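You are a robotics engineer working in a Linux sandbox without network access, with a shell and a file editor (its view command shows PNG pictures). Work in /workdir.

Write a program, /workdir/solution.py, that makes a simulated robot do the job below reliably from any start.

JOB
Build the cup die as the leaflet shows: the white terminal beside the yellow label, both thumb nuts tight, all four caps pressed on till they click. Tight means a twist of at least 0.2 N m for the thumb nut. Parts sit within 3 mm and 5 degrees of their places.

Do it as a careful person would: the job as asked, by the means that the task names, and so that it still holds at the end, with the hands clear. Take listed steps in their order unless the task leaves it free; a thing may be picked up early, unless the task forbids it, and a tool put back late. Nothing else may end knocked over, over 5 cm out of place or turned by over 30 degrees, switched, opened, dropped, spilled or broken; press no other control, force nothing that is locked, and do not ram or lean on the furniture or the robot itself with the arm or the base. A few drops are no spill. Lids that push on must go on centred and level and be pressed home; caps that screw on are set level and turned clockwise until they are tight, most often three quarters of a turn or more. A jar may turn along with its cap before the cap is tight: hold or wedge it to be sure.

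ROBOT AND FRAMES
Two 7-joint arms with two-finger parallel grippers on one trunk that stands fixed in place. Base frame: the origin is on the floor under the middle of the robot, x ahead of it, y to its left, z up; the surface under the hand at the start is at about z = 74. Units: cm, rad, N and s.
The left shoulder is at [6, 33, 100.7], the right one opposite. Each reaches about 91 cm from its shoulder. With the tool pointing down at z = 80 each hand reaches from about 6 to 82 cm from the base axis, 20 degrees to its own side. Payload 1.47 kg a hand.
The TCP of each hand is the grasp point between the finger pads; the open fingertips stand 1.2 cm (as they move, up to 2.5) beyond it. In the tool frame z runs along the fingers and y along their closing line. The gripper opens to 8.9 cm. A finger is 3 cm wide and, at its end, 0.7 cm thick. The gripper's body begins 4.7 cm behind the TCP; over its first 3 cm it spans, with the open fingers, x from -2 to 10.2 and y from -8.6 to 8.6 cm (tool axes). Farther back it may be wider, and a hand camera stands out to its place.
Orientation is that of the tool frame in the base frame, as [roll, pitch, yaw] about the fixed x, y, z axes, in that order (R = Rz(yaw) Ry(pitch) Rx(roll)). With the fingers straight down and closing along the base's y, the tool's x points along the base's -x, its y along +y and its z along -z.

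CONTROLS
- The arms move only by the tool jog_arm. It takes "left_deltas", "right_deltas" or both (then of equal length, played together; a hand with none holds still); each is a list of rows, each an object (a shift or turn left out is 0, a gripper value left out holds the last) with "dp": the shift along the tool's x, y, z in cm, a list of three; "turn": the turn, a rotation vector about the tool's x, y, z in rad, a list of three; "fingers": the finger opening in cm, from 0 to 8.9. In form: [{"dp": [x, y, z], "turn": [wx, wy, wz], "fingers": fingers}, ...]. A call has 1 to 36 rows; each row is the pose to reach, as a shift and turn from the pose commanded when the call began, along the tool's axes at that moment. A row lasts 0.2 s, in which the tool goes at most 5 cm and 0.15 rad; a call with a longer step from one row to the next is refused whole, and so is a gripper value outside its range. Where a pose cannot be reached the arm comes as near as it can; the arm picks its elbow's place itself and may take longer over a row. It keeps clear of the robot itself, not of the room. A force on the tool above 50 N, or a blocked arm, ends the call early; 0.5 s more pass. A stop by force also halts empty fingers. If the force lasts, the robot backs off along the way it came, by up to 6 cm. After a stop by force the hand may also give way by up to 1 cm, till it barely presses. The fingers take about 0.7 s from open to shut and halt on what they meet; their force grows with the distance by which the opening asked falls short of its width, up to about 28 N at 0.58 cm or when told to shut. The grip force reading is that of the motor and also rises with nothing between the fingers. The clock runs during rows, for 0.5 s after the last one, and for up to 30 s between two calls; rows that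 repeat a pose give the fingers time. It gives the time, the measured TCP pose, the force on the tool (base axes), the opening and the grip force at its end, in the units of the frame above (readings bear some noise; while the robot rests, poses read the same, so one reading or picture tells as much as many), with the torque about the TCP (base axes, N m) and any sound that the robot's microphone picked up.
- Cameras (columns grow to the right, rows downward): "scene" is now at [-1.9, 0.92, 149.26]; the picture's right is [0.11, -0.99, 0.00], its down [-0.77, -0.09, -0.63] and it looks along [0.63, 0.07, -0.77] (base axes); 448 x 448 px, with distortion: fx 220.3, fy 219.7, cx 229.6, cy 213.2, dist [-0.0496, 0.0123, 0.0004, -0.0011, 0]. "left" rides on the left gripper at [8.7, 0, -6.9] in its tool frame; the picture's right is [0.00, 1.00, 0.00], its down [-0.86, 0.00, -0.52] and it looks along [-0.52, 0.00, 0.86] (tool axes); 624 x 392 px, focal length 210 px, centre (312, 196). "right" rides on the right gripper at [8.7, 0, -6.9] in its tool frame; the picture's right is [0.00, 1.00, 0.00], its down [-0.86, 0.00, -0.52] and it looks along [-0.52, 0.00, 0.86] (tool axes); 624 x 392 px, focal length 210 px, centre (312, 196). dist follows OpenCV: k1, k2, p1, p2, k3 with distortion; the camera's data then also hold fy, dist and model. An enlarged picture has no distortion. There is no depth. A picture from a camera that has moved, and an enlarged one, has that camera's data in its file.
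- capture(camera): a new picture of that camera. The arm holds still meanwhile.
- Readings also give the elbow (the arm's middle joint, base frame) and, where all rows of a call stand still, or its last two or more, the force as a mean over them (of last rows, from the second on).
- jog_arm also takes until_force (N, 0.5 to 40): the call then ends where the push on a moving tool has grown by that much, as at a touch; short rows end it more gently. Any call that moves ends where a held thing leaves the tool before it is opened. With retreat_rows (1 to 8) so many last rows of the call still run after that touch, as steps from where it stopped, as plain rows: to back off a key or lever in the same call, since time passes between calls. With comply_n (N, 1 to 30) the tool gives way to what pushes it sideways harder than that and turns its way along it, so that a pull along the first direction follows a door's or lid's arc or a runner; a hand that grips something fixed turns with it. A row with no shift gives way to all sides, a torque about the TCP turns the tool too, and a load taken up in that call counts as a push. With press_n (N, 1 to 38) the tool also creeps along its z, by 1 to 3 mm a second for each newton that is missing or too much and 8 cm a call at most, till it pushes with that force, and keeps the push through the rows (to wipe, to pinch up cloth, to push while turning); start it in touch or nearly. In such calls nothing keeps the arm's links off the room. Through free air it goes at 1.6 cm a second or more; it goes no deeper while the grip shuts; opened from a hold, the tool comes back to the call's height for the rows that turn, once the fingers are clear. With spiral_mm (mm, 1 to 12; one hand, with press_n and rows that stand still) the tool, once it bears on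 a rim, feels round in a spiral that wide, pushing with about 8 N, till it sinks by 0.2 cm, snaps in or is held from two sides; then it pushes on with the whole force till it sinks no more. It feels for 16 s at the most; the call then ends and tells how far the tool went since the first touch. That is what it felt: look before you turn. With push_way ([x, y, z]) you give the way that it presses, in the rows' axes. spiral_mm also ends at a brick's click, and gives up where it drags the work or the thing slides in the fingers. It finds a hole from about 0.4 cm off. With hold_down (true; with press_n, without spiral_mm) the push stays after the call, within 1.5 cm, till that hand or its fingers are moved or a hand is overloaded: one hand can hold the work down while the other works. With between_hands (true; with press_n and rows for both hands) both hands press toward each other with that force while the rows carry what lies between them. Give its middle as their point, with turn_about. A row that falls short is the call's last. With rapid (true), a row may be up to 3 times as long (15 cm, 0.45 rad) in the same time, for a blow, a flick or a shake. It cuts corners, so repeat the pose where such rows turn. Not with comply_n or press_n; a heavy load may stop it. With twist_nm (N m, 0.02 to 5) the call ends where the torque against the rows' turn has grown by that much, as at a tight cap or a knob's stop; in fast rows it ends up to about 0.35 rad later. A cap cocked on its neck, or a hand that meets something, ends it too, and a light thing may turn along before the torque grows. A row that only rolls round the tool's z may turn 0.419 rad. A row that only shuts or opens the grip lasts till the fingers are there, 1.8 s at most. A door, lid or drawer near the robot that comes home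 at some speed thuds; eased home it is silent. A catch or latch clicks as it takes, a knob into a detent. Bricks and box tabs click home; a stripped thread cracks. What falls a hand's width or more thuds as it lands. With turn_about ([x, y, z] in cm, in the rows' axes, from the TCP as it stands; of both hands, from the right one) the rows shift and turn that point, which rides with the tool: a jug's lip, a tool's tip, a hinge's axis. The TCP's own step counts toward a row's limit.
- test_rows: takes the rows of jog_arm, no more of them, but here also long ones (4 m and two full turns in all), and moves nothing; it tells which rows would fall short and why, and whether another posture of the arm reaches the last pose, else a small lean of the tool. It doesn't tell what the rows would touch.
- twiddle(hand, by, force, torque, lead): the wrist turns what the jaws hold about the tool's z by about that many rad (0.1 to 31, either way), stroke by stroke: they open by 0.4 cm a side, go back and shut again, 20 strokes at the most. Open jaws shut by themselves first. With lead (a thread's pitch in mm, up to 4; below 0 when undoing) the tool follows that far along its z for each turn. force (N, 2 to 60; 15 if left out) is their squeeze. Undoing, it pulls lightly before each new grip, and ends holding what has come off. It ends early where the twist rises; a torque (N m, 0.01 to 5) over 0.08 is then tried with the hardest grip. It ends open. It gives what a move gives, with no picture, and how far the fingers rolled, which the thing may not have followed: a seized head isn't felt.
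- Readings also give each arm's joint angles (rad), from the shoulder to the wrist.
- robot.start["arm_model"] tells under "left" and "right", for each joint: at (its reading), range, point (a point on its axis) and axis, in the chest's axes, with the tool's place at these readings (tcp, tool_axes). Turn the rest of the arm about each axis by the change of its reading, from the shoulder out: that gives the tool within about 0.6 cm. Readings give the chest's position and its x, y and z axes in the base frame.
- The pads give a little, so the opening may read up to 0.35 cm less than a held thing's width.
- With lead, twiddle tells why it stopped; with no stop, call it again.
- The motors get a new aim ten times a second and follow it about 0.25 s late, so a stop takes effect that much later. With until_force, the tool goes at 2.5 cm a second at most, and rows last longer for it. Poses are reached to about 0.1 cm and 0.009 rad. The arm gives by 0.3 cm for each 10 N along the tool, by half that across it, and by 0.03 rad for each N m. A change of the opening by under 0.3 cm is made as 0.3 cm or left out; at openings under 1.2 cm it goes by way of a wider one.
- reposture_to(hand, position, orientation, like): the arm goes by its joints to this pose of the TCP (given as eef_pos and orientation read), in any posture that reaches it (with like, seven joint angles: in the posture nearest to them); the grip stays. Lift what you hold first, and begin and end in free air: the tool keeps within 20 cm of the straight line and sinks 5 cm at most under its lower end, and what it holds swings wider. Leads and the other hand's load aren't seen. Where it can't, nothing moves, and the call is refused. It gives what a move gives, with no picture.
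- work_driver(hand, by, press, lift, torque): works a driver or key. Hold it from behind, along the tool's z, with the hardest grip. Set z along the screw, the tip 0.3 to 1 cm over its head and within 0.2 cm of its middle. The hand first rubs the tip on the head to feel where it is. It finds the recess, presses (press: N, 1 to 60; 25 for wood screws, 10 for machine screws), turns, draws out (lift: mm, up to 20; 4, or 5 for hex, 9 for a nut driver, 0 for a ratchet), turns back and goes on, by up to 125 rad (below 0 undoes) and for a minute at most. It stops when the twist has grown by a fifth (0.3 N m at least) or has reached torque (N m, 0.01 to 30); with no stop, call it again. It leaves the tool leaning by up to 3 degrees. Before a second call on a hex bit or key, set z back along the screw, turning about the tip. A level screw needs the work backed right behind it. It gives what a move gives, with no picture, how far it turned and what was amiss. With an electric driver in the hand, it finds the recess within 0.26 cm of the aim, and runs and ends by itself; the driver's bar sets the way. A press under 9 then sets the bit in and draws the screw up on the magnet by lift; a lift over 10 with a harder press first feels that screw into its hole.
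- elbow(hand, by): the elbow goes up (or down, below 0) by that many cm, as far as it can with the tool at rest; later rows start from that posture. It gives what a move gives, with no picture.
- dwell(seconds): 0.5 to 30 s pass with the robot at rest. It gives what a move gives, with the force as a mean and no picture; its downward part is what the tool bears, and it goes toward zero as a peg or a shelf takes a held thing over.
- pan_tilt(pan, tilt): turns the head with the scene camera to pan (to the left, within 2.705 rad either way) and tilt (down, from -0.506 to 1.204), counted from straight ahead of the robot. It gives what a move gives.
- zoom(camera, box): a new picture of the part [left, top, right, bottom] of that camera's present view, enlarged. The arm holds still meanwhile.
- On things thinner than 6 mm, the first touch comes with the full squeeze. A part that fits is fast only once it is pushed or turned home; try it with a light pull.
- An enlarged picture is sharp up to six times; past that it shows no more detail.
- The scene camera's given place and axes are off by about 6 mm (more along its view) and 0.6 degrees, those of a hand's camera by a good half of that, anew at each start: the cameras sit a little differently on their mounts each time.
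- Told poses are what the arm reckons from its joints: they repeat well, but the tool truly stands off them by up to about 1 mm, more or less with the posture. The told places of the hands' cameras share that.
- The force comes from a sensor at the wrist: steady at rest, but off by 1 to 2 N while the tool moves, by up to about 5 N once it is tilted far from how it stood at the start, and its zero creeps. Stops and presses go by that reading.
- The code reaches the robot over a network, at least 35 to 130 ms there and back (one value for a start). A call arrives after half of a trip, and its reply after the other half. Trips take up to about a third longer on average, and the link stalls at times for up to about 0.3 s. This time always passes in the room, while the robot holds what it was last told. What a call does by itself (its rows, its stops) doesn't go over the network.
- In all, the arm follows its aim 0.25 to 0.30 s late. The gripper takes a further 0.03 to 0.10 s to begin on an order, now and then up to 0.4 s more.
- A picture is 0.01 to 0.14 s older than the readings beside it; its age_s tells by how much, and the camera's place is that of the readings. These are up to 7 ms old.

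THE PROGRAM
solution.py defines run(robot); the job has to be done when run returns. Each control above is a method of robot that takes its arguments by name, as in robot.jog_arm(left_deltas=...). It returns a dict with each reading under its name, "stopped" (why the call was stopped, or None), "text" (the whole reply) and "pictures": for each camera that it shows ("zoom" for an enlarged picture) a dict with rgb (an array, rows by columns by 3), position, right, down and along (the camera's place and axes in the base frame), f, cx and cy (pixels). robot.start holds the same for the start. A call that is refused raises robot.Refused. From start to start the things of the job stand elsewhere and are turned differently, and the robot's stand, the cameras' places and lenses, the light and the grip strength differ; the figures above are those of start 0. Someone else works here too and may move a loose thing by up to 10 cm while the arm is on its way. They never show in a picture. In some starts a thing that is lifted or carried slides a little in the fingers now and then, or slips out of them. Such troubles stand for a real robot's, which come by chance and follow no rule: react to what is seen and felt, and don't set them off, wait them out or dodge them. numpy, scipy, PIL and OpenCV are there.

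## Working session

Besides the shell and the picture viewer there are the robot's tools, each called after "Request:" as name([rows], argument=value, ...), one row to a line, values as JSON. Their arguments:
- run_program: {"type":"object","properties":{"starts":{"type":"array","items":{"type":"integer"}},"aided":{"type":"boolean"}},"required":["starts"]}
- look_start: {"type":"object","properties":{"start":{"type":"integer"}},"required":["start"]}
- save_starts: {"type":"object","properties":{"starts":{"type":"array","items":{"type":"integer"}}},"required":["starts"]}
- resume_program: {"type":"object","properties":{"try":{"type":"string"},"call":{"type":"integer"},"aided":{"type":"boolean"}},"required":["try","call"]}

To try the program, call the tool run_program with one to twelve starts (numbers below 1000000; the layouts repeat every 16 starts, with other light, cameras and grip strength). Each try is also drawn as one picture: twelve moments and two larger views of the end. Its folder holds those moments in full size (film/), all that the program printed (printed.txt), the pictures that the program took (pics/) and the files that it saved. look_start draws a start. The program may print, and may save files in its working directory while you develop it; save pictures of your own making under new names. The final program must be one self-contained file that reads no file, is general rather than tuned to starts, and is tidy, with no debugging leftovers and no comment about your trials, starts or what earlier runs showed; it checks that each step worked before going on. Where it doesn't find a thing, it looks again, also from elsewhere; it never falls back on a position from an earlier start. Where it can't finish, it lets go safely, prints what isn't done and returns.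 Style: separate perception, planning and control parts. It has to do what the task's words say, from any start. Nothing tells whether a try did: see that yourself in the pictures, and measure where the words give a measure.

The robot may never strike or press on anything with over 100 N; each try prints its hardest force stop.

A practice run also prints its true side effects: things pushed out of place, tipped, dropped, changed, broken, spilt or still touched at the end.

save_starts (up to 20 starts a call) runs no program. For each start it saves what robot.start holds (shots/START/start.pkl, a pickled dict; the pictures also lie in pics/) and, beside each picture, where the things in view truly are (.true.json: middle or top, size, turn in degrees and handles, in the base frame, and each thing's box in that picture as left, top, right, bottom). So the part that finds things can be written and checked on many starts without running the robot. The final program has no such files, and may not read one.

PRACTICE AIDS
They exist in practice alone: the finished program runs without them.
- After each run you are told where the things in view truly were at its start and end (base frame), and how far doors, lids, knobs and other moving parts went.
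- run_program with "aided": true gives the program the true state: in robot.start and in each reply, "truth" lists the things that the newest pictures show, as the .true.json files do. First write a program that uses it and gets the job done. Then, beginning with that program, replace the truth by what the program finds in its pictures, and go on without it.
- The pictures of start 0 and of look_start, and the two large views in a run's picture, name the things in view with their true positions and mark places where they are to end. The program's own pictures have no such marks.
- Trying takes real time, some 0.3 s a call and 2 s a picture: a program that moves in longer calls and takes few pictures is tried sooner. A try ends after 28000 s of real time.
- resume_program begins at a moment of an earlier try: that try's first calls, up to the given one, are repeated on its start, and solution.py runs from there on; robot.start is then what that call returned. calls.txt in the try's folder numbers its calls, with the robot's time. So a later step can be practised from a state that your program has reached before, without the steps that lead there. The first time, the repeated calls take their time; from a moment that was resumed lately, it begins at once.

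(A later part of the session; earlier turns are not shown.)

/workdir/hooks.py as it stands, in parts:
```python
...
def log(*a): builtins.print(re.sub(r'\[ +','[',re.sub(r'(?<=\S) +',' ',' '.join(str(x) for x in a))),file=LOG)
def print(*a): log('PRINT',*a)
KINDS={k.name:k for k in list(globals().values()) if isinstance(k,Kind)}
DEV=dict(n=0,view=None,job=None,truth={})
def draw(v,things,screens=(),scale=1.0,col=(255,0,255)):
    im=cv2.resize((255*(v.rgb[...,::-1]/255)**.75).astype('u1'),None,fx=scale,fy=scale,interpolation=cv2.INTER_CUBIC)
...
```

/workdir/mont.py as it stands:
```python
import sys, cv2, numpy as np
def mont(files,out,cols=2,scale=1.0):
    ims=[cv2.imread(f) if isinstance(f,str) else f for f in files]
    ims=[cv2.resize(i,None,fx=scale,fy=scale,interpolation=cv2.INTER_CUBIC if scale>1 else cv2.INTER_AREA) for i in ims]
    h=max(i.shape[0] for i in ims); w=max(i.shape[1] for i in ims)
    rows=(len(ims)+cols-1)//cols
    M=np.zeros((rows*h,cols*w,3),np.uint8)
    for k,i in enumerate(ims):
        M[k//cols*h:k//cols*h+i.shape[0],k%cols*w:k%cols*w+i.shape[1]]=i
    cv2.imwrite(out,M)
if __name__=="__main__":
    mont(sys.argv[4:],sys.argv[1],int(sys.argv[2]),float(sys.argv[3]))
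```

```bash
cd /workdir && cat > seg.sh <<'E'
#!/bin/bash
# seg.sh RUN from to : log lines between call numbers
awk -v a=$2 -v b=$3 '/^[0-9]+ [LR]/{n=$1} n>=a && n<=b' $(ls -d /workdir/runs/$1*|head -1)/log.txt | grep -v "tool off" | cut -c1-${4:-190}
E
chmod +x seg.sh; ./seg.sh 024_start28 196 264 | grep -v "f8.9"; echo; ./seg.sh 024_start21 266 296| grep -v "f8.9"; echo;  ./seg.sh 024_start18 240 268| grep -v "f8.9"; ./seg.sh 024_start18 345 385| grep -v "f8.9"
```

```text
196 L 1r f0.0 p[45.13 2.09 77.69] F[0.2 0.2 0. ] w1.80
   held 0.81 d[-0.18 -0.06 0.18] turn[-0.2 -0.7 0. ] err[-0.02 0.09 -0.17]
   plan_put p[58.55 5.9 81.33] head 120 tilt -0 c0.0 0.1s
198 L 14r p[51.1 4.94 82.73] F[0.4 0.2 -0.2] w0.00 STOP 8: the held thing left the tool
=== MISHAP left ejector plug: the left hand didn't get to its goal (stopped in row 8 (left hand): the held thing left the tool; the commanded pose is now the measured one) (checkpoint 198, r
PRINT left ejector plug: the left hand didn't get to its goal (stopped in row 8 (left hand): the held thing left the tool; the commanded pose is now the measured one)
199 L 4r until_=15 p[51.12 4.95 83.72] F[0.4 0.3 -0.3] w0.00
   locate[sight_die] die share 0.70 d[-0.06 0.06 -0. ] turn[0. 0. 0.2]
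   review missing ['ejector plug'] 8s
   search ejector plug [46.25 3.29 74.83] lean 180 err[0.05 0.09 -0.07] 56.0s
210 L 20r p[47.6 7.36 86.09] F[0.4 0.5 -0.2] w8.88
   search ejector plug [46.18 3.2 74.73] lean 90 err[-0.02 0. -0.17] 61.6s
   scrutinise ejector plug True 96s
=== left ejector plug (checkpoint 220, real 1113s)
   plan_pick left cost 9.2 direct False p[47.52 3.93 76.76] head -161 tilt -0 hold [-2.5 -0. 2.05] 1.3s
   refine ejector plug merit 0.96 at [46.06 3.25 74.73] lean 90.0 err[-0.14 0.05 -0.17]
223 L 5r f3.2 p[47.42 4.18 78.63] F[0.4 0.4 0. ] w3.21
   refine ejector plug merit 0.95 at [46.04 3.26 74.73] lean 90.0 err[-0.16 0.06 -0.17]
225 L 3r p[47.33 4.18 78.42] F[0.4 0.4 0. ] w3.21
226 L 5r until_=5 p[47.34 3.94 76.66] F[0.2 0.3 0.5] w3.21
227 L 1r f0.0 p[47.36 3.99 76.68] F[0.3 0.4 0.1] w1.80
   held 0.88 d[-0.12 -0.03 0.13] turn[0. 1. -0.2] err[-0.17 0.08 -0.18]
   plan_put p[45.38 -5.24 78.09] head -120 tilt 70 c6.4 3.0s
229 L 18r p[45.42 -5.24 80.02] F[0. -0.8 -0.8] w1.80
230 L 11r until_=4 p[45.4 -5.25 78.09] F[0.2 -1.2 -0.1] w1.80 STOP 10: touch
231 L 1r f2.6 p[45.4 -5.24 78.09] F[0. -0.8 -0.4] w2.64
   plan_pick left cost 0.1 direct True p[45.82 -4.35 78.68] head 135 tilt -0 hold [0. 0. 3.85] 3.2s
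   refine ejector plug merit 0.45 at [45.05 -4.44 75.83] lean 0.0 err[0.85 -0.44 0.93]
   search ejector plug [44.16 -4.06 74.69] lean 89 err[-0.04 -0.06 -0.21] 76.2s
   scrutinise ejector plug True 94s
   plan_pick None 0.6s
   plan_drag [44.16 -4.06 75.6 ] [-2.83 2.83 0. ]
244 L 1r f0.0 p[46.01 -3.03 90.43] F[0.4 0.4 -0.1] w0.00
245 L 9r p[43.85 -3.75 80. ] F[0.5 0.2 -0.1] w0.00
246 L 10r until_=3 p[43.91 -3.78 78.14] F[0.5 0.5 0.4] w0.00 STOP 9: touch
247 L 15r press_=5 p[41.34 -1.03 78.17] F[3. 0.5 6.6] w0.00
=== MISHAP left ejector plug: the ejector plug lay where it couldn't be grasped (checkpoint 247, real 1283s)
PRINT left ejector plug: the ejector plug lay where it couldn't be grasped
248 L 4r until_=15 p[41.06 -0.92 78.82] F[0.4 0.3 -0.1] w0.00
249 L 20r p[38.99 -3.11 85.22] F[0.5 0.7 -0.4] w0.00 j3=0.9
   locate[sight_die] die share 0.63 d[-0.03 -0.03 -0. ] turn[0. -0. 0.1]
   refine punch cap merit 0.47 at [62.69 -16.46 75.84] lean 0.0 err[0.19 0.04 -0.16]
   refine punch cap merit 0.45 at [62.73 -21.51 75.84] lean 0.0
   review missing [] 11s
=== left ejector plug (checkpoint 259, real 1315s)
   plan_pick None 0.4s
   plan_drag [44.16 -4.06 75.6 ] [-2.83 2.83 0. ]
260 L 1r f0.0 p[45.32 3.39 102.59] F[0.4 0.4 -0.2] w0.00
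261 L 12r p[43.86 -3.85 79.97] F[0.3 0.4 -0.2] w0.00
262 L 10r until_=3 p[43.89 -3.81 77.46] F[0.2 0.4 -0.1] w0.00
263 L 15r press_=5 p[41.2 -1.18 77.38] F[2. -0.6 3.7] w0.00
=== MISHAP left ejector plug: the ejector plug lay where it couldn't be grasped (checkpoint 263, real 1329s)
PRINT left ejector plug: the ejector plug lay where it couldn't be grasped
264 L 4r until_=15 p[41.03 -1. 78.11] F[0.2 0.5 -0.4] w0.00

266 L 1r f0.0 p[75.37 28.74 78.33] F[0.1 0. -0.2] w5.21
   held 0.89 d[-0. -0.01 0.06] turn[-0. 0.2 0.1] err[-0.02 0.06 -0.01]
   plan_put p[53.61 -7.76 82.02] head 90 tilt 0 c0.2 0.2s
CHAOS drop cavity block row 33 of 43 at [63.03 9.14 85.1 ]
268 L 36r f6.1 p[63.24 3.93 87.09] F[0.2 -0.6 0.2] w6.08 j3=0.8
269 L 1r f0.0 p[63.19 3.88 87.06] F[0.1 -0.4 -0.3] w0.00 j3=0.8
=== MISHAP cavity block: chaos (checkpoint 269, real 1295s)
PRINT cavity block: chaos
270 L 4r until_=15 p[63.15 3.91 88.15] F[0.2 -0.6 -0.1] w0.00 j3=0.8
   locate[sight_die] die share 0.67 d[-0.12 0.04 -0. ] turn[-0. -0. 0.1]
   review missing ['cavity block'] 13s
   search cavity block [59.99 10.78 77.24] lean 159 err[0.09 0.08 0.04] 29.2s
281 L 19r p[58.66 9.83 90.05] F[0.4 -0.6 0. ] w8.88
   search cavity block [59.96 10.78 77.27] lean 158 err[0.06 0.08 0.07] 38.3s
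   scrutinise cavity block True 74s
=== cavity block (checkpoint 291, real 1429s)
   plan_pick None 0.7s
   plan_drag [59.96 10.78 79.24] [0. 4. 0.]
292 L 1r f0.0 p[58.8 15.95 99.81] F[0.4 -0.6 0. ] w0.00
293 L 11r p[59.84 11.86 83.53] F[0.5 -0.8 0.1] w0.00
294 L 10r until_=3 p[59.85 11.85 81. ] F[0.5 -0.9 0.4] w0.00
295 L 15r press_=5 p[59.82 15.74 80.79] F[0.6 -2.6 4.2] w0.00
=== MISHAP cavity block: the cavity block lay where it couldn't be grasped (checkpoint 295, real 1456s)
PRINT cavity block: the cavity block lay where it couldn't be grasped
296 L 4r until_=15 p[59.86 15.86 81.53] F[0.6 -0.9 0. ] w0.00

241 L 25r f6.1 p[62.19 7.27 87.63] F[-0.2 0.2 -0.5] w6.08
242 L 1r f0.0 p[62.18 7.27 87.6 ] F[-0.2 0.2 -0.5] w0.00
=== MISHAP cavity block: chaos (checkpoint 242, real 1140s)
PRINT cavity block: chaos
243 L 4r until_=15 p[62.16 7.26 88.7 ] F[-0.1 0.2 -0.5] w0.00
   locate[sight_die] die share 0.63 d[0.03 0.12 -0. ] turn[0. 0. 0.]
   review missing ['cavity block'] 18s
   search cavity block [61.13 8.71 76.92] lean 10 err[0.03 0.21 0.12] 58.7s
254 L 19r p[58.47 10.42 90.04] F[-0.5 0.2 -0.6] w8.87
   search cavity block [61.14 8.72 76.92] lean 12 err[0.04 0.22 0.12] 50.5s
   scrutinise cavity block True 86s
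=== cavity block (checkpoint 264, real 1320s)
   plan_pick None 0.7s
   plan_drag [61.14 8.72 78.57] [1.53 3.7 0. ]
265 L 1r f0.0 p[60.13 13.96 99.5 ] F[0.1 0.3 -0.3] w0.00
266 L 11r p[61.48 9.6 82.9 ] F[-0.1 0.2 -0.4] w0.00
267 L 10r until_=3 p[61.54 9.54 80.59] F[-0.6 0.7 2.1] w0.00
268 L 15r press_=5 p[63.06 13.12 80.23] F[-1.8 -2. 5.1] w0.00
=== MISHAP cavity block: the cavity block lay where it couldn't be grasped (checkpoint 268, real 1348s)
PRINT cavity block: the cavity block lay where it couldn't be grasped
345 L 1r f0.0 p[59.81 17.21 102.78] F[0.1 0.2 -0.5] w0.00
346 L 11r p[61.91 11.19 83. ] F[0. 0.2 -0.5] w0.00
347 L 10r until_=3 p[61.91 11.11 80.61] F[0.1 0.3 1.1] w0.00
348 L 15r press_=5 p[63.47 14.65 80.18] F[-1.5 -2.4 5.1] w0.00
=== MISHAP cavity block: the cavity block lay where it couldn't be grasped (checkpoint 348, real 1672s)
PRINT cavity block: the cavity block lay where it couldn't be grasped
349 L 4r until_=15 p[63.45 14.9 80.84] F[0. 0. -0.5] w0.00
350 L 20r p[59.7 11.01 89.74] F[-0.2 0.1 -0.3] w0.00
   locate[sight_die] die share 0.62 d[-0.02 -0. -0. ] turn[-0. -0. 0.]
   review missing [] 22s
=== cavity block (checkpoint 360, real 1716s)
   plan_pick left cost 12.7 direct False p[61.75 16.92 79.26] head -96 tilt -30 hold [-3.57 0.3 6.03] 1.0s
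   refine cavity block merit 0.70 at [61.74 10.81 77. ] lean 5.3 err[-0.06 0.21 0.1 ]
363 L 5r f5.9 p[61.88 17.01 80.52] F[-0.1 0. -0.8] w5.89
   refine cavity block merit 0.76 at [61.81 10.74 76.89] lean 6.6 err[0.01 0.14 -0.01]
365 L 3r p[61.82 16.88 80.35] F[0.1 -0.1 -0.5] w5.89
366 L 4r until_=5 p[62.06 16.78 79.02] F[-0.2 -0.1 -0.4] w5.89
367 L 1r f0.0 p[62.06 16.81 79.04] F[-0.4 -0.1 -0.4] w5.33
   held 0.47 d[-0.04 -0.01 0.38] turn[0. 1. 0.] err[-0.17 0.19 0.04]
   plan_put p[67.55 35.81 78.72] head -105 tilt -30 c1.7 2.1s
369 L 17r p[67.54 35.9 80.64] F[0.1 0.2 -4.3] w5.21
370 L 10r until_=4 p[67.62 35.83 78.63] F[0.3 0. -3.2] w5.21 STOP 10: touch
371 L 1r f6.0 p[67.63 35.82 78.65] F[-0.2 -0.2 -0.6] w6.01
   plan_pick left cost 0.1 direct True p[66.22 30.78 78.05] head -105 tilt -0 hold [-0.75 0. 2.73] 0.9s
   refine cavity block merit 0.90 at [66.01 29.96 76.42] lean 0.0 err[0.01 0.16 0.12]
374 L 5r f6.6 p[66.28 30.53 80.22] F[-0.1 -0.1 -0.2] w6.60
   refine cavity block merit 0.87 at [65.99 29.94 76.42] lean 0.1 err[-0.01 0.14 0.12]
376 L 3r p[66.24 30.66 80.12] F[0. 0. -0.3] w6.60
377 L 6r until_=5 p[66.19 30.65 78.02] F[0. 0.4 -0.4] w6.60
378 L 1r f0.0 p[66.2 30.65 78.05] F[0.8 0. -0.3] w5.24
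   held 0.85 d[-0.02 0.02 0.08] turn[-0. -0. -0.] err[-0.05 0.17 0.13]
   plan_put p[53.52 9.02 81.64] head -90 tilt 0 c0.1 0.1s
380 L 19r p[62.02 9.02 87.61] F[0.1 0.3 -5.2] w5.21
   held 0.89 d[0.01 0. 0.04] turn[-0.1 0.2 0.2] err[0.02 0.1 0.11]
   locate[sight_die] die share 0.60 d[0.07 -0.01 -0. ] turn[0. -0. 0.1]
   locate[sight_seat] die base share 0.67 d[0.01 -0.01 0. ] turn[0. -0. 0.1]
382 L 8r p[53.65 8.91 85.85] F[0.2 0.2 -5.1] w5.21
   held 0.91 d[-0. 0.01 -0.01] turn[-0. -0.2 0. ] err[0.03 0.11 0.12]
384 L 20r until_=3 p[53.59 8.93 85.32] F[-0.4 0.1 -5.1] w5.21 STOP 7: touch
PRINT gap 3.67 [-0.6 -0.1 0. 0.03 0.01 -0.04]
385 L 20r p[53.61 8.92 85.25] F[-0.1 0. -5.2] w5.21
```

```bash
cd /workdir && ./seg.sh 024_start27 570 600 | grep -v "f8.9"; echo; ./seg.sh 024_start26 395 470 260| grep -v "f8.9 p[^|]*w8.[89]. *\(j3=[-0-9.]*\)*$"; echo; ./seg.sh 024_start26 765 862 300| grep -v "f8.9 p[^|]*w8.[89]. *\(j3=[-0-9.]*\)*$" | head -70
```

```text
570 L 4r until_=5 p[68.94 4.05 77.56] F[0.2 0.1 0.8] w6.36
571 L 1r f0.0 p[68.98 4.05 77.61] F[0.3 0.2 1.2] w4.93
   held 0.95 d[-0.07 0.01 0.07] turn[0.1 0.5 0. ] err[-0.1 -0.04 -0.04]
   plan_put p[58.62 5.99 83.44] head 120 tilt -0 c1.1 0.1s
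573 L 20r p[58.72 6.06 88.94] F[0.2 0.4 0.6] w4.93
   held 0.94 d[-0.04 -0.01 0.04] turn[-0. -0.6 -0. ] err[-0.12 0.04 -0.08]
   locate[sight_die] die share 0.86 d[-0.12 0.03 0. ] turn[0. -0. -0.2]
   locate[sight_seat] cup punch share 0.84 d[-0.05 0.02 -0. ] turn[0.2 -0. -0. ] err[-0.08 0.1 0.02]
575 L 4r p[58.56 6. 87.16] F[0.4 0.2 0.3] w4.93
   held 0.96 d[-0.02 -0. 0.03] turn[0. -0.5 -0. ] err[-0.08 0.09 -0.04]
577 L 22r until_=3 p[58.56 5.99 83.36] F[0.1 0.2 1.6] w4.93 STOP 22: touch
PRINT gap 0.02 [-0.3 0. 1.3 0.02 -0.09 0.01]
578 L 1r f5.8 p[58.56 5.99 83.35] F[0.1 0.4 1.2] w5.83
579 L 6r p[58.52 5.97 88.39] F[0.1 0.2 0.8] w5.83
   locate[sight_die] die share 0.87 d[-0.02 -0.03 -0. ] turn[-0. -0. 0.3]
   locate[sight_part] draw ring share 0.97 d[-0.02 0.02 -0.08] turn[0. 0.1 0. ] err[-0.08 0.07 -0.13]
   part [-0.02 -0.02 -0.08]
=== right draw ring (checkpoint 580, real 3448s)
   plan_pick right cost 1.4 direct True p[70.59 -9.6 77.66] head -120 tilt 0 hold [0. 0. 2.51] 0.7s
581 L 10r p[55.02 7.88 99.85] F[0.1 -0.1 1.3] w5.83
582 L repostu p[29.94 52.08 103.95] F[0.2 0.3 1.3] w5.83
   refine draw ring merit 0.96 at [70.43 -9.54 75.65] lean 0.1 err[-0.07 0.16 -0.05]
585 R 5r f6.4 p[70.48 -9.54 78.97] F[-0.1 -0.1 -1.6] w6.36
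   refine draw ring merit 0.95 at [70.45 -9.51 75.65] lean 0.2 err[-0.05 0.19 -0.05]
587 R 3r p[70.45 -9.6 78.86] F[-0.3 -0.1 -1.7] w6.36
588 R 4r until_=5 p[70.47 -9.55 77.71] F[0. 0.1 -1.4] w6.36
589 R 1r f0.0 p[70.48 -9.56 77.73] F[0.1 0.2 -1.5] w4.99
   held 0.92 d[-0.09 -0.02 0.13] turn[-0. 0.1 -0. ] err[0. 0.08 -0.01]
   plan_put p[58.48 0.1 83.46] head -120 tilt -0 c1.0 0.1s
591 R 19r p[58.51 0.09 89.03] F[0.1 0. -2.3] w4.99
   held 0.93 d[-0.02 0.01 0.03] turn[-0. -0.5 0. ] err[-0.07 0.19 -0.03]
   locate[sight_die] die share 0.82 d[-0.02 0.14 -0. ] turn[-0. -0. -0.]
   locate[sight_seat] cup punch share 0.82 d[0.06 0.01 -0. ] turn[-0.1 -0.1 0. ] err[-0.1 0.2 0.02]
593 R 4r p[58.58 0.22 87.31] F[0.1 0. -2.4] w4.99
   held 0.88 d[-0. 0. 0.01] turn[-0.1 -0.3 0. ] err[-0.08 0.18 -0.05]
595 R 22r until_=3 p[58.59 0.22 83.52] F[0.1 0.1 -1.3] w4.99 STOP 22: touch
PRINT gap 0.01 [0. 0.1 1.1 0. 0.03 -0.01]
596 R 1r f5.8 p[58.49 0.23 83.54] F[0.1 0.4 -1.6] w5.83
597 R 6r p[58.56 0.22 88.64] F[0.1 0.3 -1.7] w5.83
   locate[sight_die] die share 0.86 d[0.01 -0.02 -0. ] turn[-0. 0. 0.2]
   locate[sight_part] draw ring share 0.95 d[0.02 0. -0.07] turn[-0. 0.3 0. ] err[-0.12 0.07 -0.12]
   part [-0. 0.02 -0.07]
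=== left guide pillar (checkpoint 598, real 3494s)
   plan_pick None 0.3s
   plan_drag [86.44 13.84 78.51] [-4. 0. 0.]
=== MISHAP left guide pillar: the guide pillar is out of reach (checkpoint 598, real 3494s)
PRINT left guide pillar: the guide pillar is out of reach
599 R 4r until_=15 p[58.6 0.25 89.57] F[0.1 0.1 -1.7] w5.83
600 R 10r p[52.51 -3.63 100.01] F[0.2 0.2 -1.7] w5.83

395 R 7r p[53.63 -9.07 83.79] F[0.1 -0.7 0.1] w0.00
396 R 13r until_=3 p[53.61 -9.04 82.61] F[0.4 -0.7 0.7] w0.00 STOP 9: touch
397 R 4r p[53.62 -9.04 82.6 ] F[-2.6 -2.3 7.7] w0.00
398 R 4r p[53.63 -9.06 82.49] F[-1.3 -2.4 12.5] w0.00
399 R 4r p[53.62 -9.04 82.38] F[0.6 -0.6 16.6] w0.00
400 R 4r p[53.6 -9.04 82.15] F[0.3 -1.2 19.9] w0.00
401 R 4r p[53.58 -9.03 81.98] F[0. -1.4 24. ] w0.00
402 R 3r p[53.57 -9.03 81.98] F[-0.1 -1.3 28.5] w0.00
403 R 2r p[53.57 -9.04 81.98] F[0.7 -0.5 30.9] w0.00
404 R 6r p[53.62 -9.02 82. ] F[0.1 -0.8 0.9] w0.00
PRINT pressed -0.09630599192497868 False
405 R 4r p[53.6 -9.04 84.11] F[0.3 -0.7 -0.3] w0.00
   locate[sight_die] die share 0.81 d[0. -0.02 -0. ] turn[0. 0. 0.]
   locate[sight_part] ejector plug share 0.94 d[0.01 0.1 -0.08] turn[-0.1 -0. -0. ] err[-0.05 -0.05 -0.05]
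   part [-0.1 0.01 -0.08]
=== right ejector plug (checkpoint 406, real 1980s)
   plan_pick right cost 0.1 direct True p[49.52 -37.03 79.08] head 120 tilt 0 hold [0. -0. 3.85] 1.0s
   refine ejector plug merit 0.99 at [49.52 -37.08 76.23] lean 0.0 err[0.02 -0.08 0.03]
409 R 5r f3.2 p[49.54 -37.09 80.3 ] F[0.4 -0.5 0. ] w3.20
   refine ejector plug merit 0.99 at [49.53 -37.09 76.23] lean 0.0 err[0.03 -0.09 0.03]
411 R 3r p[49.63 -37.11 80.19] F[0. -0.8 0.1] w3.20
412 R 4r until_=5 p[49.59 -37.1 79.11] F[0.2 -0.1 -0.3] w3.20
413 R 1r f0.0 p[49.59 -37.11 79.13] F[0. -0.6 -0.2] w1.76
   held 0.94 d[-0.23 0. 0.21] turn[-0. -1.2 0. ] err[0.06 -0.17 0.08]
   plan_put p[53.46 -14.97 81.45] head 180 tilt -0 c0.1 0.1s
CHAOS drop right ejector plug row 14 of 23 at [42.36 -17.29 77.09]
415 R 17r f2.7 p[44.9 -15.56 82.47] F[0. -0.6 0.4] w2.68
416 R 1r f0.0 p[44.93 -15.54 82.49] F[-0.2 -0.7 -0.1] w0.00
=== MISHAP right ejector plug: chaos (checkpoint 416, real 2003s)
PRINT right ejector plug: chaos
417 R 4r until_=15 p[44.88 -15.54 83.45] F[0.2 -0.2 -0.1] w0.00
   locate[sight_die] die share 0.72 d[-0.06 0.03 -0. ] turn[0. -0. -0.]
   review missing ['rubber spring', 'ejector plug'] 8s
   search rubber spring None 8.7s
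   search ejector plug [42.63 -20.61 74.77] lean 173 err[0.03 -0.11 -0.13] 34.5s
428 R 19r p[42.43 -21.17 85.53] F[0. -0.7 -0.2] w8.88
   search ejector plug [42.55 -20.6 74.93] lean 90 err[-0.05 -0.1 0.03] 32.7s
   scrutinise ejector plug True 67s
439 R 9r p[42.35 -21.87 100.13] F[0. -0.4 -0.4] w8.88 j3=0.9
440 R repostu p[29.97 -52.02 104.05] F[-0.2 -0.4 0. ] w8.88
453 L repostu p[29.99 51.98 104.02] F[0.9 -0.1 0.8] w8.88
   locate[sight_die] die share 0.76 d[0.07 -0.01 -0. ] turn[0. -0. -0.1]
   review missing ['rubber spring'] 13s
   search rubber spring None 1.8s
=== right ejector plug (checkpoint 465, real 2206s)
   plan_pick left cost 11.2 direct False p[42.84 -21.72 76.97] head 110 tilt -0 hold [-2.17 0. 2.05] 0.5s
466 R repostu p[29.97 -52.04 104.05] F[-0.2 -0.4 0. ] w8.88
   refine ejector plug merit 0.94 at [42.55 -20.59 74.93] lean 90.1 err[-0.05 -0.09 0.03]
469 L 5r f3.2 p[42.66 -21.78 78.76] F[1.4 -0.1 0.8] w3.16
   refine ejector plug merit 0.92 at [42.53 -20.59 74.93] lean 90.1 err[-0.07 -0.09 0.03]

765 R 11r until_=5 p[49.37 6.7 80.34] F[0.2 -0.3 -0.2] w4.68 | hardest press of base, trunk or arm so far: 51 N
766 R 1r f0.0 p[49.35 6.71 80.34] F[0. 0.1 -0.3] w3.28 | hardest press of base, trunk or arm so far: 51 N
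   held 0.85 d[-0.03 0. 0.04] turn[0. 0. -0.] err[0.01 -0.03 -0.02]
   plan_put p[53.49 -9.27 84.73] head -105 tilt 0 c0.1 0.1s
CHAOS drop left cup punch row 11 of 18 at [46.23 -6.43 84.29]
768 R 14r f4.2 p[48.7 -8.59 87.81] F[0.7 -0.3 -0.3] w4.24 | hardest press of base, trunk or arm so far: 51 N
769 R 1r f0.0 p[48.69 -8.58 87.8 ] F[0.6 -0.3 -0.4] w0.00 | hardest press of base, trunk or arm so far: 51 N
=== MISHAP left cup punch: chaos (checkpoint 769, real 3881s)
PRINT left cup punch: chaos
770 R 4r until_=15 p[48.69 -8.51 88.84] F[0.4 0.1 -0.2] w0.00 | hardest press of base, trunk or arm so far: 51 N
771 R 17r f8.9 p[41.85 -5.27 102.91] F[0.4 -0.6 -0.1] w8.88 | hardest press of base, trunk or arm so far: 51 N
773 R 14r f8.9 p[49.39 -17.26 99.34] F[0.4 -0.3 -0.2] w8.88 | hardest press of base, trunk or arm so far: 51 N
775 R 14r f8.9 p[49.18 -8.22 104.93] F[0.5 -0.3 -0.4] w8.88 | hardest press of base, trunk or arm so far: 51 N
777 R 14r f8.9 p[40.42 -2.74 95.74] F[0.6 -0.3 0.4] w8.88 | hardest press of base, trunk or arm so far: 51 N
779 R 15r f8.9 p[47.9 -16. 102.89] F[0.6 -0.2 -0.4] w8.88 | hardest press of base, trunk or arm so far: 51 N
   locate[sight_die] die share 0.72 d[-0.01 0.06 -0. ] turn[0. -0. 0.]
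   review missing ['rubber spring', 'cup punch'] 6s
   search rubber spring None 10.0s
   search cup punch [38.75 -5.93 75.79] lean 96 err[0.05 -0.03 -0.01] 44.4s
781 R 20r p[41.85 -10.28 88.24] F[0.6 -0.6 -0.5] w8.88 | hardest press of base, trunk or arm so far: 51 N
782 R 19r f8.9 p[36.42 -5.19 92.85] F[0.5 -0.2 -0.5] w8.88 | hardest press of base, trunk or arm so far: 51 N
784 R 14r f8.9 p[40.55 -13.01 88.12] F[0.6 -0.6 0.1] w8.88 | hardest press of base, trunk or arm so far: 51 N
786 R 14r f8.9 p[37.49 -7.02 93.93] F[0.7 -0.5 0.1] w8.88 | hardest press of base, trunk or arm so far: 51 N
788 R 15r f8.9 p[31.87 -2.61 84.59] F[0.6 -0.2 -0.1] w8.88 j3=1.6 | hardest press of base, trunk or arm so far: 51 N
790 R 15r f8.9 p[38.95 -8.41 92.84] F[0.5 -0.3 -0.7] w8.88 | hardest press of base, trunk or arm so far: 51 N
   search cup punch [38.71 -5.92 75.79] lean 96 err[0.01 -0.02 -0.01] 37.5s
   scrutinise cup punch True 71s
792 R 8r p[38.92 -8.36 100.09] F[0.5 -0.4 -0.4] w8.88 | hardest press of base, trunk or arm so far: 51 N
793 R repostu p[30.03 -52.01 104. ] F[0.4 -0.2 -0.1] w8.88 | hardest press of base, trunk or arm so far: 51 N
794 L 18r f8.9 p[37.27 12.78 103.71] F[1. -0.5 -0.5] w8.88 | hardest press of base, trunk or arm so far: 51 N
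796 L 10r f8.9 p[54.5 11.48 103.51] F[0.9 -0.2 -0.6] w8.88 j3=1.3 | hardest press of base, trunk or arm so far: 51 N
798 L 8r f8.9 p[64.73 5.76 100.21] F[1.2 0.1 -0.9] w8.88 j3=0.9 | hardest press of base, trunk or arm so far: 51 N
800 L 13r f8.9 p[64.9 31.85 100.15] F[1.2 0.1 -1.2] w8.88 j3=0.9 | hardest press of base, trunk or arm so far: 51 N
802 L 8r f8.9 p[54.5 37.39 103.41] F[1.1 -0.3 -0.8] w8.88 | hardest press of base, trunk or arm so far: 51 N
804 L 10r f8.9 p[37.38 38.94 103.75] F[0.9 -0.5 -0.6] w8.88 | hardest press of base, trunk or arm so far: 51 N
806 L repostu p[30.01 52.1 103.98] F[0.8 -0.5 -0.5] w8.88 | hardest press of base, trunk or arm so far: 51 N
807 R 18r f8.9 p[37.49 -15.14 103.92] F[0.4 -0.4 -0.3] w8.88 | hardest press of base, trunk or arm so far: 51 N
809 R 10r f8.9 p[54.44 -16.69 103.48] F[0.7 -0.2 -0.2] w8.88 | hardest press of base, trunk or arm so far: 51 N
811 R 8r f8.9 p[64.91 -22.24 100.35] F[0.5 -0.1 0. ] w8.88 | hardest press of base, trunk or arm so far: 51 N
813 R 13r f8.9 p[64.98 -48.26 100.24] F[0.5 0. 0.1] w8.88 | hardest press of base, trunk or arm so far: 51 N
815 R 8r f8.9 p[54.47 -42.66 103.5 ] F[0.9 -0.4 0.1] w8.88 | hardest press of base, trunk or arm so far: 51 N
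817 R 10r f8.9 p[37.47 -41.13 103.87] F[0.7 -0.1 -0.4] w8.88 | hardest press of base, trunk or arm so far: 51 N
   locate[sight_die] die share 0.78 d[0.05 0.01 -0. ] turn[-0. -0. 0.1]
   review missing ['rubber spring'] 14s
   search rubber spring None 4.5s
=== left cup punch (checkpoint 818, real 4094s)
   plan_pick left cost 7.1 direct False p[37.55 -6.04 77.31] head -1 tilt -26 hold [-3.76 0. 3.12] 0.8s
819 R repostu p[30. -51.98 104.02] F[0.8 -0.1 -0.6] w8.88 | hardest press of base, trunk or arm so far: 51 N
820 L 35r f8.9 p[37.47 -6.49 84.18] F[1.2 -0.1 -0.1] w8.88 | hardest press of base, trunk or arm so far: 51 N
   refine cup punch merit 0.76 at [38.89 -5.9 75.79] lean 96.1 err[0.19 0. -0.01]
822 L 5r f4.7 p[37.64 -6.15 80.59] F[1.6 0.1 -0.2] w4.72 | hardest press of base, trunk or arm so far: 51 N
   refine cup punch merit 0.78 at [38.94 -5.87 75.79] lean 96.0 err[0.24 0.03 -0.01]
824 L 3r p[37.67 -6.17 80.5 ] F[1.4 -0.1 -0.2] w4.72 | hardest press of base, trunk or arm so far: 51 N
825 L 8r until_=5 p[37.64 -5.99 77.25] F[1.1 0.3 -0.3] w4.72 | hardest press of base, trunk or arm so far: 51 N
826 L 1r f0.0 p[37.61 -5.97 77.23] F[1. 0.1 -0.4] w3.24 | hardest press of base, trunk or arm so far: 51 N
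   held 0.83 d[-0. 0. 0.] turn[-0. 0.6 -0. ] err[0.2 0.06 0.09]
   plan_put p[37.25 -10.51 78.64] head 120 tilt 70 c4.3 1.0s
   plan_put p[36.96 -6.83 78.88] head 135 tilt 65 c4.3 1.1s
   plan_put p[37.04 -9.47 78.59] head -120 tilt 75 c5.7 1.0s
   plan_put p[37.04 -6.9 79.08] head 135 tilt 60 c4.6 1.2s
828 L 28r p[37.62 -10.17 80.69] F[2.2 1.5 -2.5] w3.24 j3=1.2 STOP 28: the arm was blocked (forearm on something outside) | the left forearm leant on something, up to 47 N / hardest press of base, trunk or arm so far: 51 N
=== MISHAP left cup punch: the left hand didn't get to its goal (stopped in row 28 (left hand): the arm was blocked (forearm on something outside); the commanded pose is now the measured one) (checkpoint 828, real 4130s)
PRINT left cup punch: the left hand didn't get to its goal (stopped in row 28 (left hand): the arm was blocked (forearm on something outside); the commanded pose is now the measured one)
829 L 4r until_=15 p[37.62 -10.23 81.66] F[2.2 1.6 -2.6] w3.24 j3=1.2 | the left forearm leant on something, up to 11 N / hardest press of base, trunk or arm so far: 51 N
   plan_put p[37.25 -10.51 78.64] head 120 tilt 70 c4.2 1.0s
   plan_put p[36.96 -6.83 78.88] head 135 tilt 65 c4.2 1.1s
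   plan_put p[37.04 -9.47 78.59] head -120 tilt 75 c5.7 0.9s
   plan_put p[37.04 -6.9 79.08] head 135 tilt 60 c4.5 1.3s
830 L 22r until_=15 p[37.67 -10.22 91.71] F[2.8 1.6 -2.3] w3.24 j3=1.5 | hardest press of base, trunk or arm so far: 51 N
831 L 5r p[38.07 -10.77 103.07] F[2.4 1.8 -2.5] w3.24 j3=1.7 | hardest press of base, trunk or arm so far: 51 N
```

```bash
cd /workdir && R=runs/024_start18; python mont.py v/m.png 3 0.8 $R/o/255.jpg $R/o/258.jpg $R/o/262.jpg runs/024_start21/o/282.jpg runs/024_start21/o/286.jpg runs/024_start28/o/238.jpg 2>&1 | tail -1; ls $R/o/2[56]*.jpg runs/024_start21/o/28*.jpg runs/024_start28/o/2[34]*.jpg | tr '\n' ' '
```

```text
runs/024_start18/o/251.jpg runs/024_start18/o/253.jpg runs/024_start18/o/256.jpg runs/024_start18/o/258.jpg runs/024_start18/o/260.jpg runs/024_start18/o/262.jpg runs/024_start18/o/264.jpg runs/024_start21/o/280.jpg runs/024_start21/o/283.jpg runs/024_start21/o/285.jpg runs/024_start21/o/287.jpg runs/024_start21/o/289.jpg runs/024_start28/o/233.jpg runs/024_start28/o/235.jpg runs/024_start28/o/237.jpg runs/024_start28/o/239.jpg runs/024_start28/o/241.jpg runs/024_start28/o/243.jpg 
```

```bash
cd /workdir && grep -n "pillar\|review" runs/024_start27/log.txt | head -40 | cut -c1-160; ./seg.sh 024_start26 470 520 330| grep -v "f8.9 p[^|]*w8.[89]. *\(j3=[-0-9.]*\)*$" | head -30;  ./seg.sh 024_start26 830 870 400 | cut -c1-330 | head -40
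```

```text
48:   search pillar holder [78.33 -19.3 76.6 ] lean 1 5.4s
49:   locate[search_holders] guide pillar share 0.53 d[0.11 -0.03 -0. ] turn[0.2 -0.4 0. ] err[-0. 0.2 -0.1]
50:   search guide pillar [78.5 -19.3 80.6] lean 1 err[-0. 0.2 -0.1] 7.7s
51:   search pillar holder None 6.2s
52:   search guide pillar None 6.2s
55:   search pillar cap [62.36 -32.85 75.96] lean 0 7.0s
56:   search pillar cap [62.32 -26.84 75.96] lean 0 3.8s
68:   review missing ['guide pillar'] 27s
69:   search pillar holder None 6.0s
70:   search guide pillar [82.55 -1.02 80.63] lean 48 99.8s
76:   search pillar holder None 1.4s
77:   search guide pillar [86.26 1.46 80.97] lean 27 120.1s
78:   scrutinise guide pillar True 156s
136:   review missing ['heater plate'] 5s
259:   review missing ['ejector plug'] 29s
381:   refine guide pillar merit 0.11 at [85.94 1.61 80.91] lean 27.4
382:   review missing ['cavity block', 'guide pillar'] 9s
392:   search pillar holder None 0.3s
393:   search guide pillar [83.86 15.89 75.11] lean 90 33.3s
403:   search pillar holder None 1.4s
404:   search guide pillar [86.44 13.84 77.69] lean 93 64.8s
405:   scrutinise guide pillar True 101s
507:   review missing ['thumb nut'] 8s
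577:   review missing [] 7s
601:   review missing ['cup punch'] 7s
706:   review missing ['draw ring'] 8s
767:=== left guide pillar (checkpoint 598, real 3494s)
770:=== MISHAP left guide pillar: the guide pillar is out of reach (checkpoint 598, real 3494s)
771:PRINT left guide pillar: the guide pillar is out of reach
782:   review missing [] 3s
783:=== left guide pillar (checkpoint 611, real 3521s)
786:=== MISHAP left guide pillar: the guide pillar is out of reach (checkpoint 611, real 3521s)
787:PRINT left guide pillar: the guide pillar is out of reach
796:   review missing [] 2s
797:=== left guide pillar (checkpoint 623, real 3545s)
800:=== MISHAP left guide pillar: the guide pillar is out of reach (checkpoint 623, real 3545s)
801:PRINT left guide pillar: the guide pillar is out of reach
812:   review missing [] 4s
813:=== left guide pillar (checkpoint 635, real 3571s)
816:=== MISHAP left guide pillar: the guide pillar is out of reach (checkpoint 635, real 3571s)
471 L 3r p[42.51 -21.77 78.72] F[1.2 -0.3 0.6] w3.16
472 L 5r until_=5 p[42.64 -21.71 76.91] F[1.5 -0.2 0.8] w3.16
473 L 1r f0.0 p[42.65 -21.72 76.93] F[1.4 -0.2 1.1] w1.76
   held 0.81 d[-0.21 -0. 0.25] turn[-0. 1.7 -0. ] err[-0.01 -0.1 0.08]
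   plan_put p[37.31 -10.64 77.19] head 120 tilt 70 c10.2 0.9s
475 L 19r p[38.1 -10.15 79.62] F[3.1 1.5 1. ] w1.76 j3=1.2 STOP 19: the arm was blocked (forearm on something outside) | the left forearm leant on something, up to 66 N / hardest press of base, trunk or arm so far: 51 N
=== MISHAP right ejector plug: the left hand didn't get to its goal (stopped in row 19 (left hand): the arm was blocked (forearm on something outside); the commanded pose is now the measured one) (checkpoint 475, real 2234s)
PRINT right ejector plug: the left hand didn't get to its goal (stopped in row 19 (left hand): the arm was blocked (forearm on something outside); the commanded pose is now the measured one)
476 L 4r until_=15 p[38.09 -10.05 80.4 ] F[2.7 1.7 1.2] w1.76 j3=1.2 | the left forearm leant on something, up to 22 N / hardest press of base, trunk or arm so far: 51 N
   plan_put p[37.31 -10.64 77.19] head 120 tilt 70 c10.1 1.0s
477 L 22r until_=15 p[38.14 -10.11 90.4 ] F[3. 1.4 1.2] w1.76 j3=1.5 | hardest press of base, trunk or arm so far: 51 N
478 L 5r p[38.69 -10.88 101.86] F[3.3 2. 1. ] w1.76 j3=1.7 | hardest press of base, trunk or arm so far: 51 N
479 L repostu p[30.03 51.97 104.02] F[1.4 -0.2 0.4] w1.76 | hardest press of base, trunk or arm so far: 51 N
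480 L 24r p[32.83 14.27 78.56] F[1.4 0.2 0.3] w1.76 j3=0.9 | hardest press of base, trunk or arm so far: 51 N
481 L 24r p[37.16 -10.55 79.07] F[2.5 1.2 0.7] w1.76 | hardest press of base, trunk or arm so far: 51 N
482 L 9r until_=4 p[37.27 -10.57 77.03] F[3. 1.4 1. ] w1.76 | hardest press of base, trunk or arm so far: 51 N
483 L 1r f2.6 p[37.26 -10.58 77.03] F[3.2 1.4 1.4] w2.64 | hardest press of base, trunk or arm so far: 51 N
484 L 27r f8.9 p[30.42 -12.01 102.74] F[1.4 -0.3 0.6] w8.88 j3=-1.0 | hardest press of base, trunk or arm so far: 51 N
486 L repostu p[29.98 52.02 104.05] F[1.6 -0.4 0.8] w8.88 | hardest press of base, trunk or arm so far: 51 N
487 L 27r f8.9 p[42.23 -4.33 99.3 ] F[1.4 0.2 1.1] w8.88 | hardest press of base, trunk or arm so far: 51 N
489 L 14r f8.9 p[38.29 -12.41 104.69] F[1.6 0. 0.9] w8.88 | hardest press of base, trunk or arm so far: 51 N
491 L 14r f8.9 p[28.02 -13.74 95.61] F[2. 0.2 0.6] w8.88 | hardest press of base, trunk or arm so far: 51 N
493 L 14r f8.9 p[40.47 -4.82 102.8 ] F[1.2 -0.2 0.5] w8.88 | hardest press of base, trunk or arm so far: 51 N
   locate[sight_die] die share 0.66 d[0.02 0.09 0. ] turn[-0. -0. 0.1]
   review missing ['rubber spring'] 6s
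   search rubber spring None 12.6s
495 L 11r f8.9 p[37.39 12.86 103.7 ] F[1.2 -0.3 0.5] w8.88 | hardest press of base, trunk or arm so far: 51 N
497 L 10r f8.9 p[54.63 11.16 103.49] F[1.2 -0.2 0.3] w8.88 | hardest press of base, trunk or arm so far: 51 N
499 L 8r f8.9 p[65.28 5.15 100.24] F[1.2 -0.2 0.3] w8.88 | hardest press of base, trunk or arm so far: 51 N
501 L 13r f8.9 p[65.24 31.21 100.26] F[1.2 -0.2 0.2] w8.88 | hardest press of base, trunk or arm so far: 51 N
830 L 22r until_=15 p[37.67 -10.22 91.71] F[2.8 1.6 -2.3] w3.24 j3=1.5 | hardest press of base, trunk or arm so far: 51 N
831 L 5r p[38.07 -10.77 103.07] F[2.4 1.8 -2.5] w3.24 j3=1.7 | hardest press of base, trunk or arm so far: 51 N
=== MISHAP left cup punch: the robot refused a call (it found no way there; nothing moved) (checkpoint 832, real 4146s)
PRINT left cup punch: the robot refused a call (it found no way there; nothing moved)
833 L 4r until_=15 p[38.06 -10.76 104.07] F[2.5 1.8 -2.6] w3.24 j3=1.7 | hardest press of base, trunk or arm so far: 51 N
   plan_put p[37.25 -10.51 78.64] head 120 tilt 70 c4.2 1.7s
   plan_put p[36.96 -6.83 78.88] head 135 tilt 65 c4.2 1.7s
   plan_put p[37.04 -9.47 78.59] head -120 tilt 75 c5.7 1.6s
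   plan_put p[37.04 -6.9 79.08] head 135 tilt 60 c4.5 2.2s
=== MISHAP left cup punch: the robot refused a call (it found no way there; nothing moved) (checkpoint 834, real 4158s)
PRINT left cup punch: the robot refused a call (it found no way there; nothing moved)
835 L 4r until_=15 p[38.08 -10.79 105.08] F[2.5 1.9 -2.5] w3.24 j3=1.8 | hardest press of base, trunk or arm so far: 51 N
   plan_put p[37.25 -10.51 78.64] head 120 tilt 70 c4.2 2.1s
   plan_put p[36.96 -6.83 78.88] head 135 tilt 65 c4.2 2.3s
   plan_put p[37.04 -9.47 78.59] head -120 tilt 75 c5.7 1.9s
   plan_put p[37.04 -6.9 79.08] head 135 tilt 60 c4.5 2.3s
=== MISHAP left cup punch: the robot refused a call (it found no way there; nothing moved) (checkpoint 836, real 4173s)
PRINT left cup punch: the robot refused a call (it found no way there; nothing moved)
837 L 4r until_=15 p[38.11 -10.73 106.04] F[2.6 1.7 -2.5] w3.24 j3=1.8 | hardest press of base, trunk or arm so far: 51 N
   plan_put p[37.25 -10.51 78.64] head 120 tilt 70 c4.2 2.4s
   plan_put p[36.96 -6.83 78.88] head 135 tilt 65 c4.2 3.0s
   plan_put p[37.04 -9.47 78.59] head -120 tilt 75 c5.7 2.3s
   plan_put p[37.04 -6.9 79.08] head 135 tilt 60 c4.5 2.8s
=== MISHAP left cup punch: the robot refused a call (it found no way there; nothing moved) (checkpoint 838, real 4189s)
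PRINT left cup punch: the robot refused a call (it found no way there; nothing moved)
839 L 4r until_=15 p[38.1 -10.8 107.1] F[2.6 1.9 -2.4] w3.24 j3=1.8 | hardest press of base, trunk or arm so far: 51 N
   plan_put p[37.25 -10.51 78.64] head 120 tilt 70 c4.2 2.5s
   plan_put p[36.96 -6.83 78.88] head 135 tilt 65 c4.2 2.6s
   plan_put p[37.04 -9.47 78.59] head -120 tilt 75 c5.7 2.4s
   plan_put p[37.04 -6.9 79.08] head 135 tilt 60 c4.5 2.7s
=== MISHAP left cup punch: the robot refused a call (it found no way there; nothing moved) (checkpoint 840, real 4205s)
PRINT left cup punch: the robot refused a call (it found no way there; nothing moved)
841 L 4r until_=15 p[38.14 -10.79 108.04] F[2.3 1.7 -2.6] w3.24 j3=1.8 | hardest press of base, trunk or arm so far: 51 N
   plan_put p[37.25 -10.51 78.64] head 120 tilt 70 c4.2 1.6s
   plan_put p[36.96 -6.83 78.88] head 135 tilt 65 c4.2 2.1s
   plan_put p[37.04 -9.47 78.59] head -120 tilt 75 c5.7 1.4s
   plan_put p[37.04 -6.9 79.08] head 135 tilt 60 c4.5 1.2s
=== MISHAP left cup punch: the robot refused a call (it found no way there; nothing moved) (checkpoint 842, real 4217s)
PRINT left cup punch: the robot refused a call (it found no way there; nothing moved)
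843 L 4r until_=15 p[38.19 -10.81 109.02] F[2.1 2. -2.8] w3.24 j3=1.9 | hardest press of base, trunk or arm so far: 51 N
```

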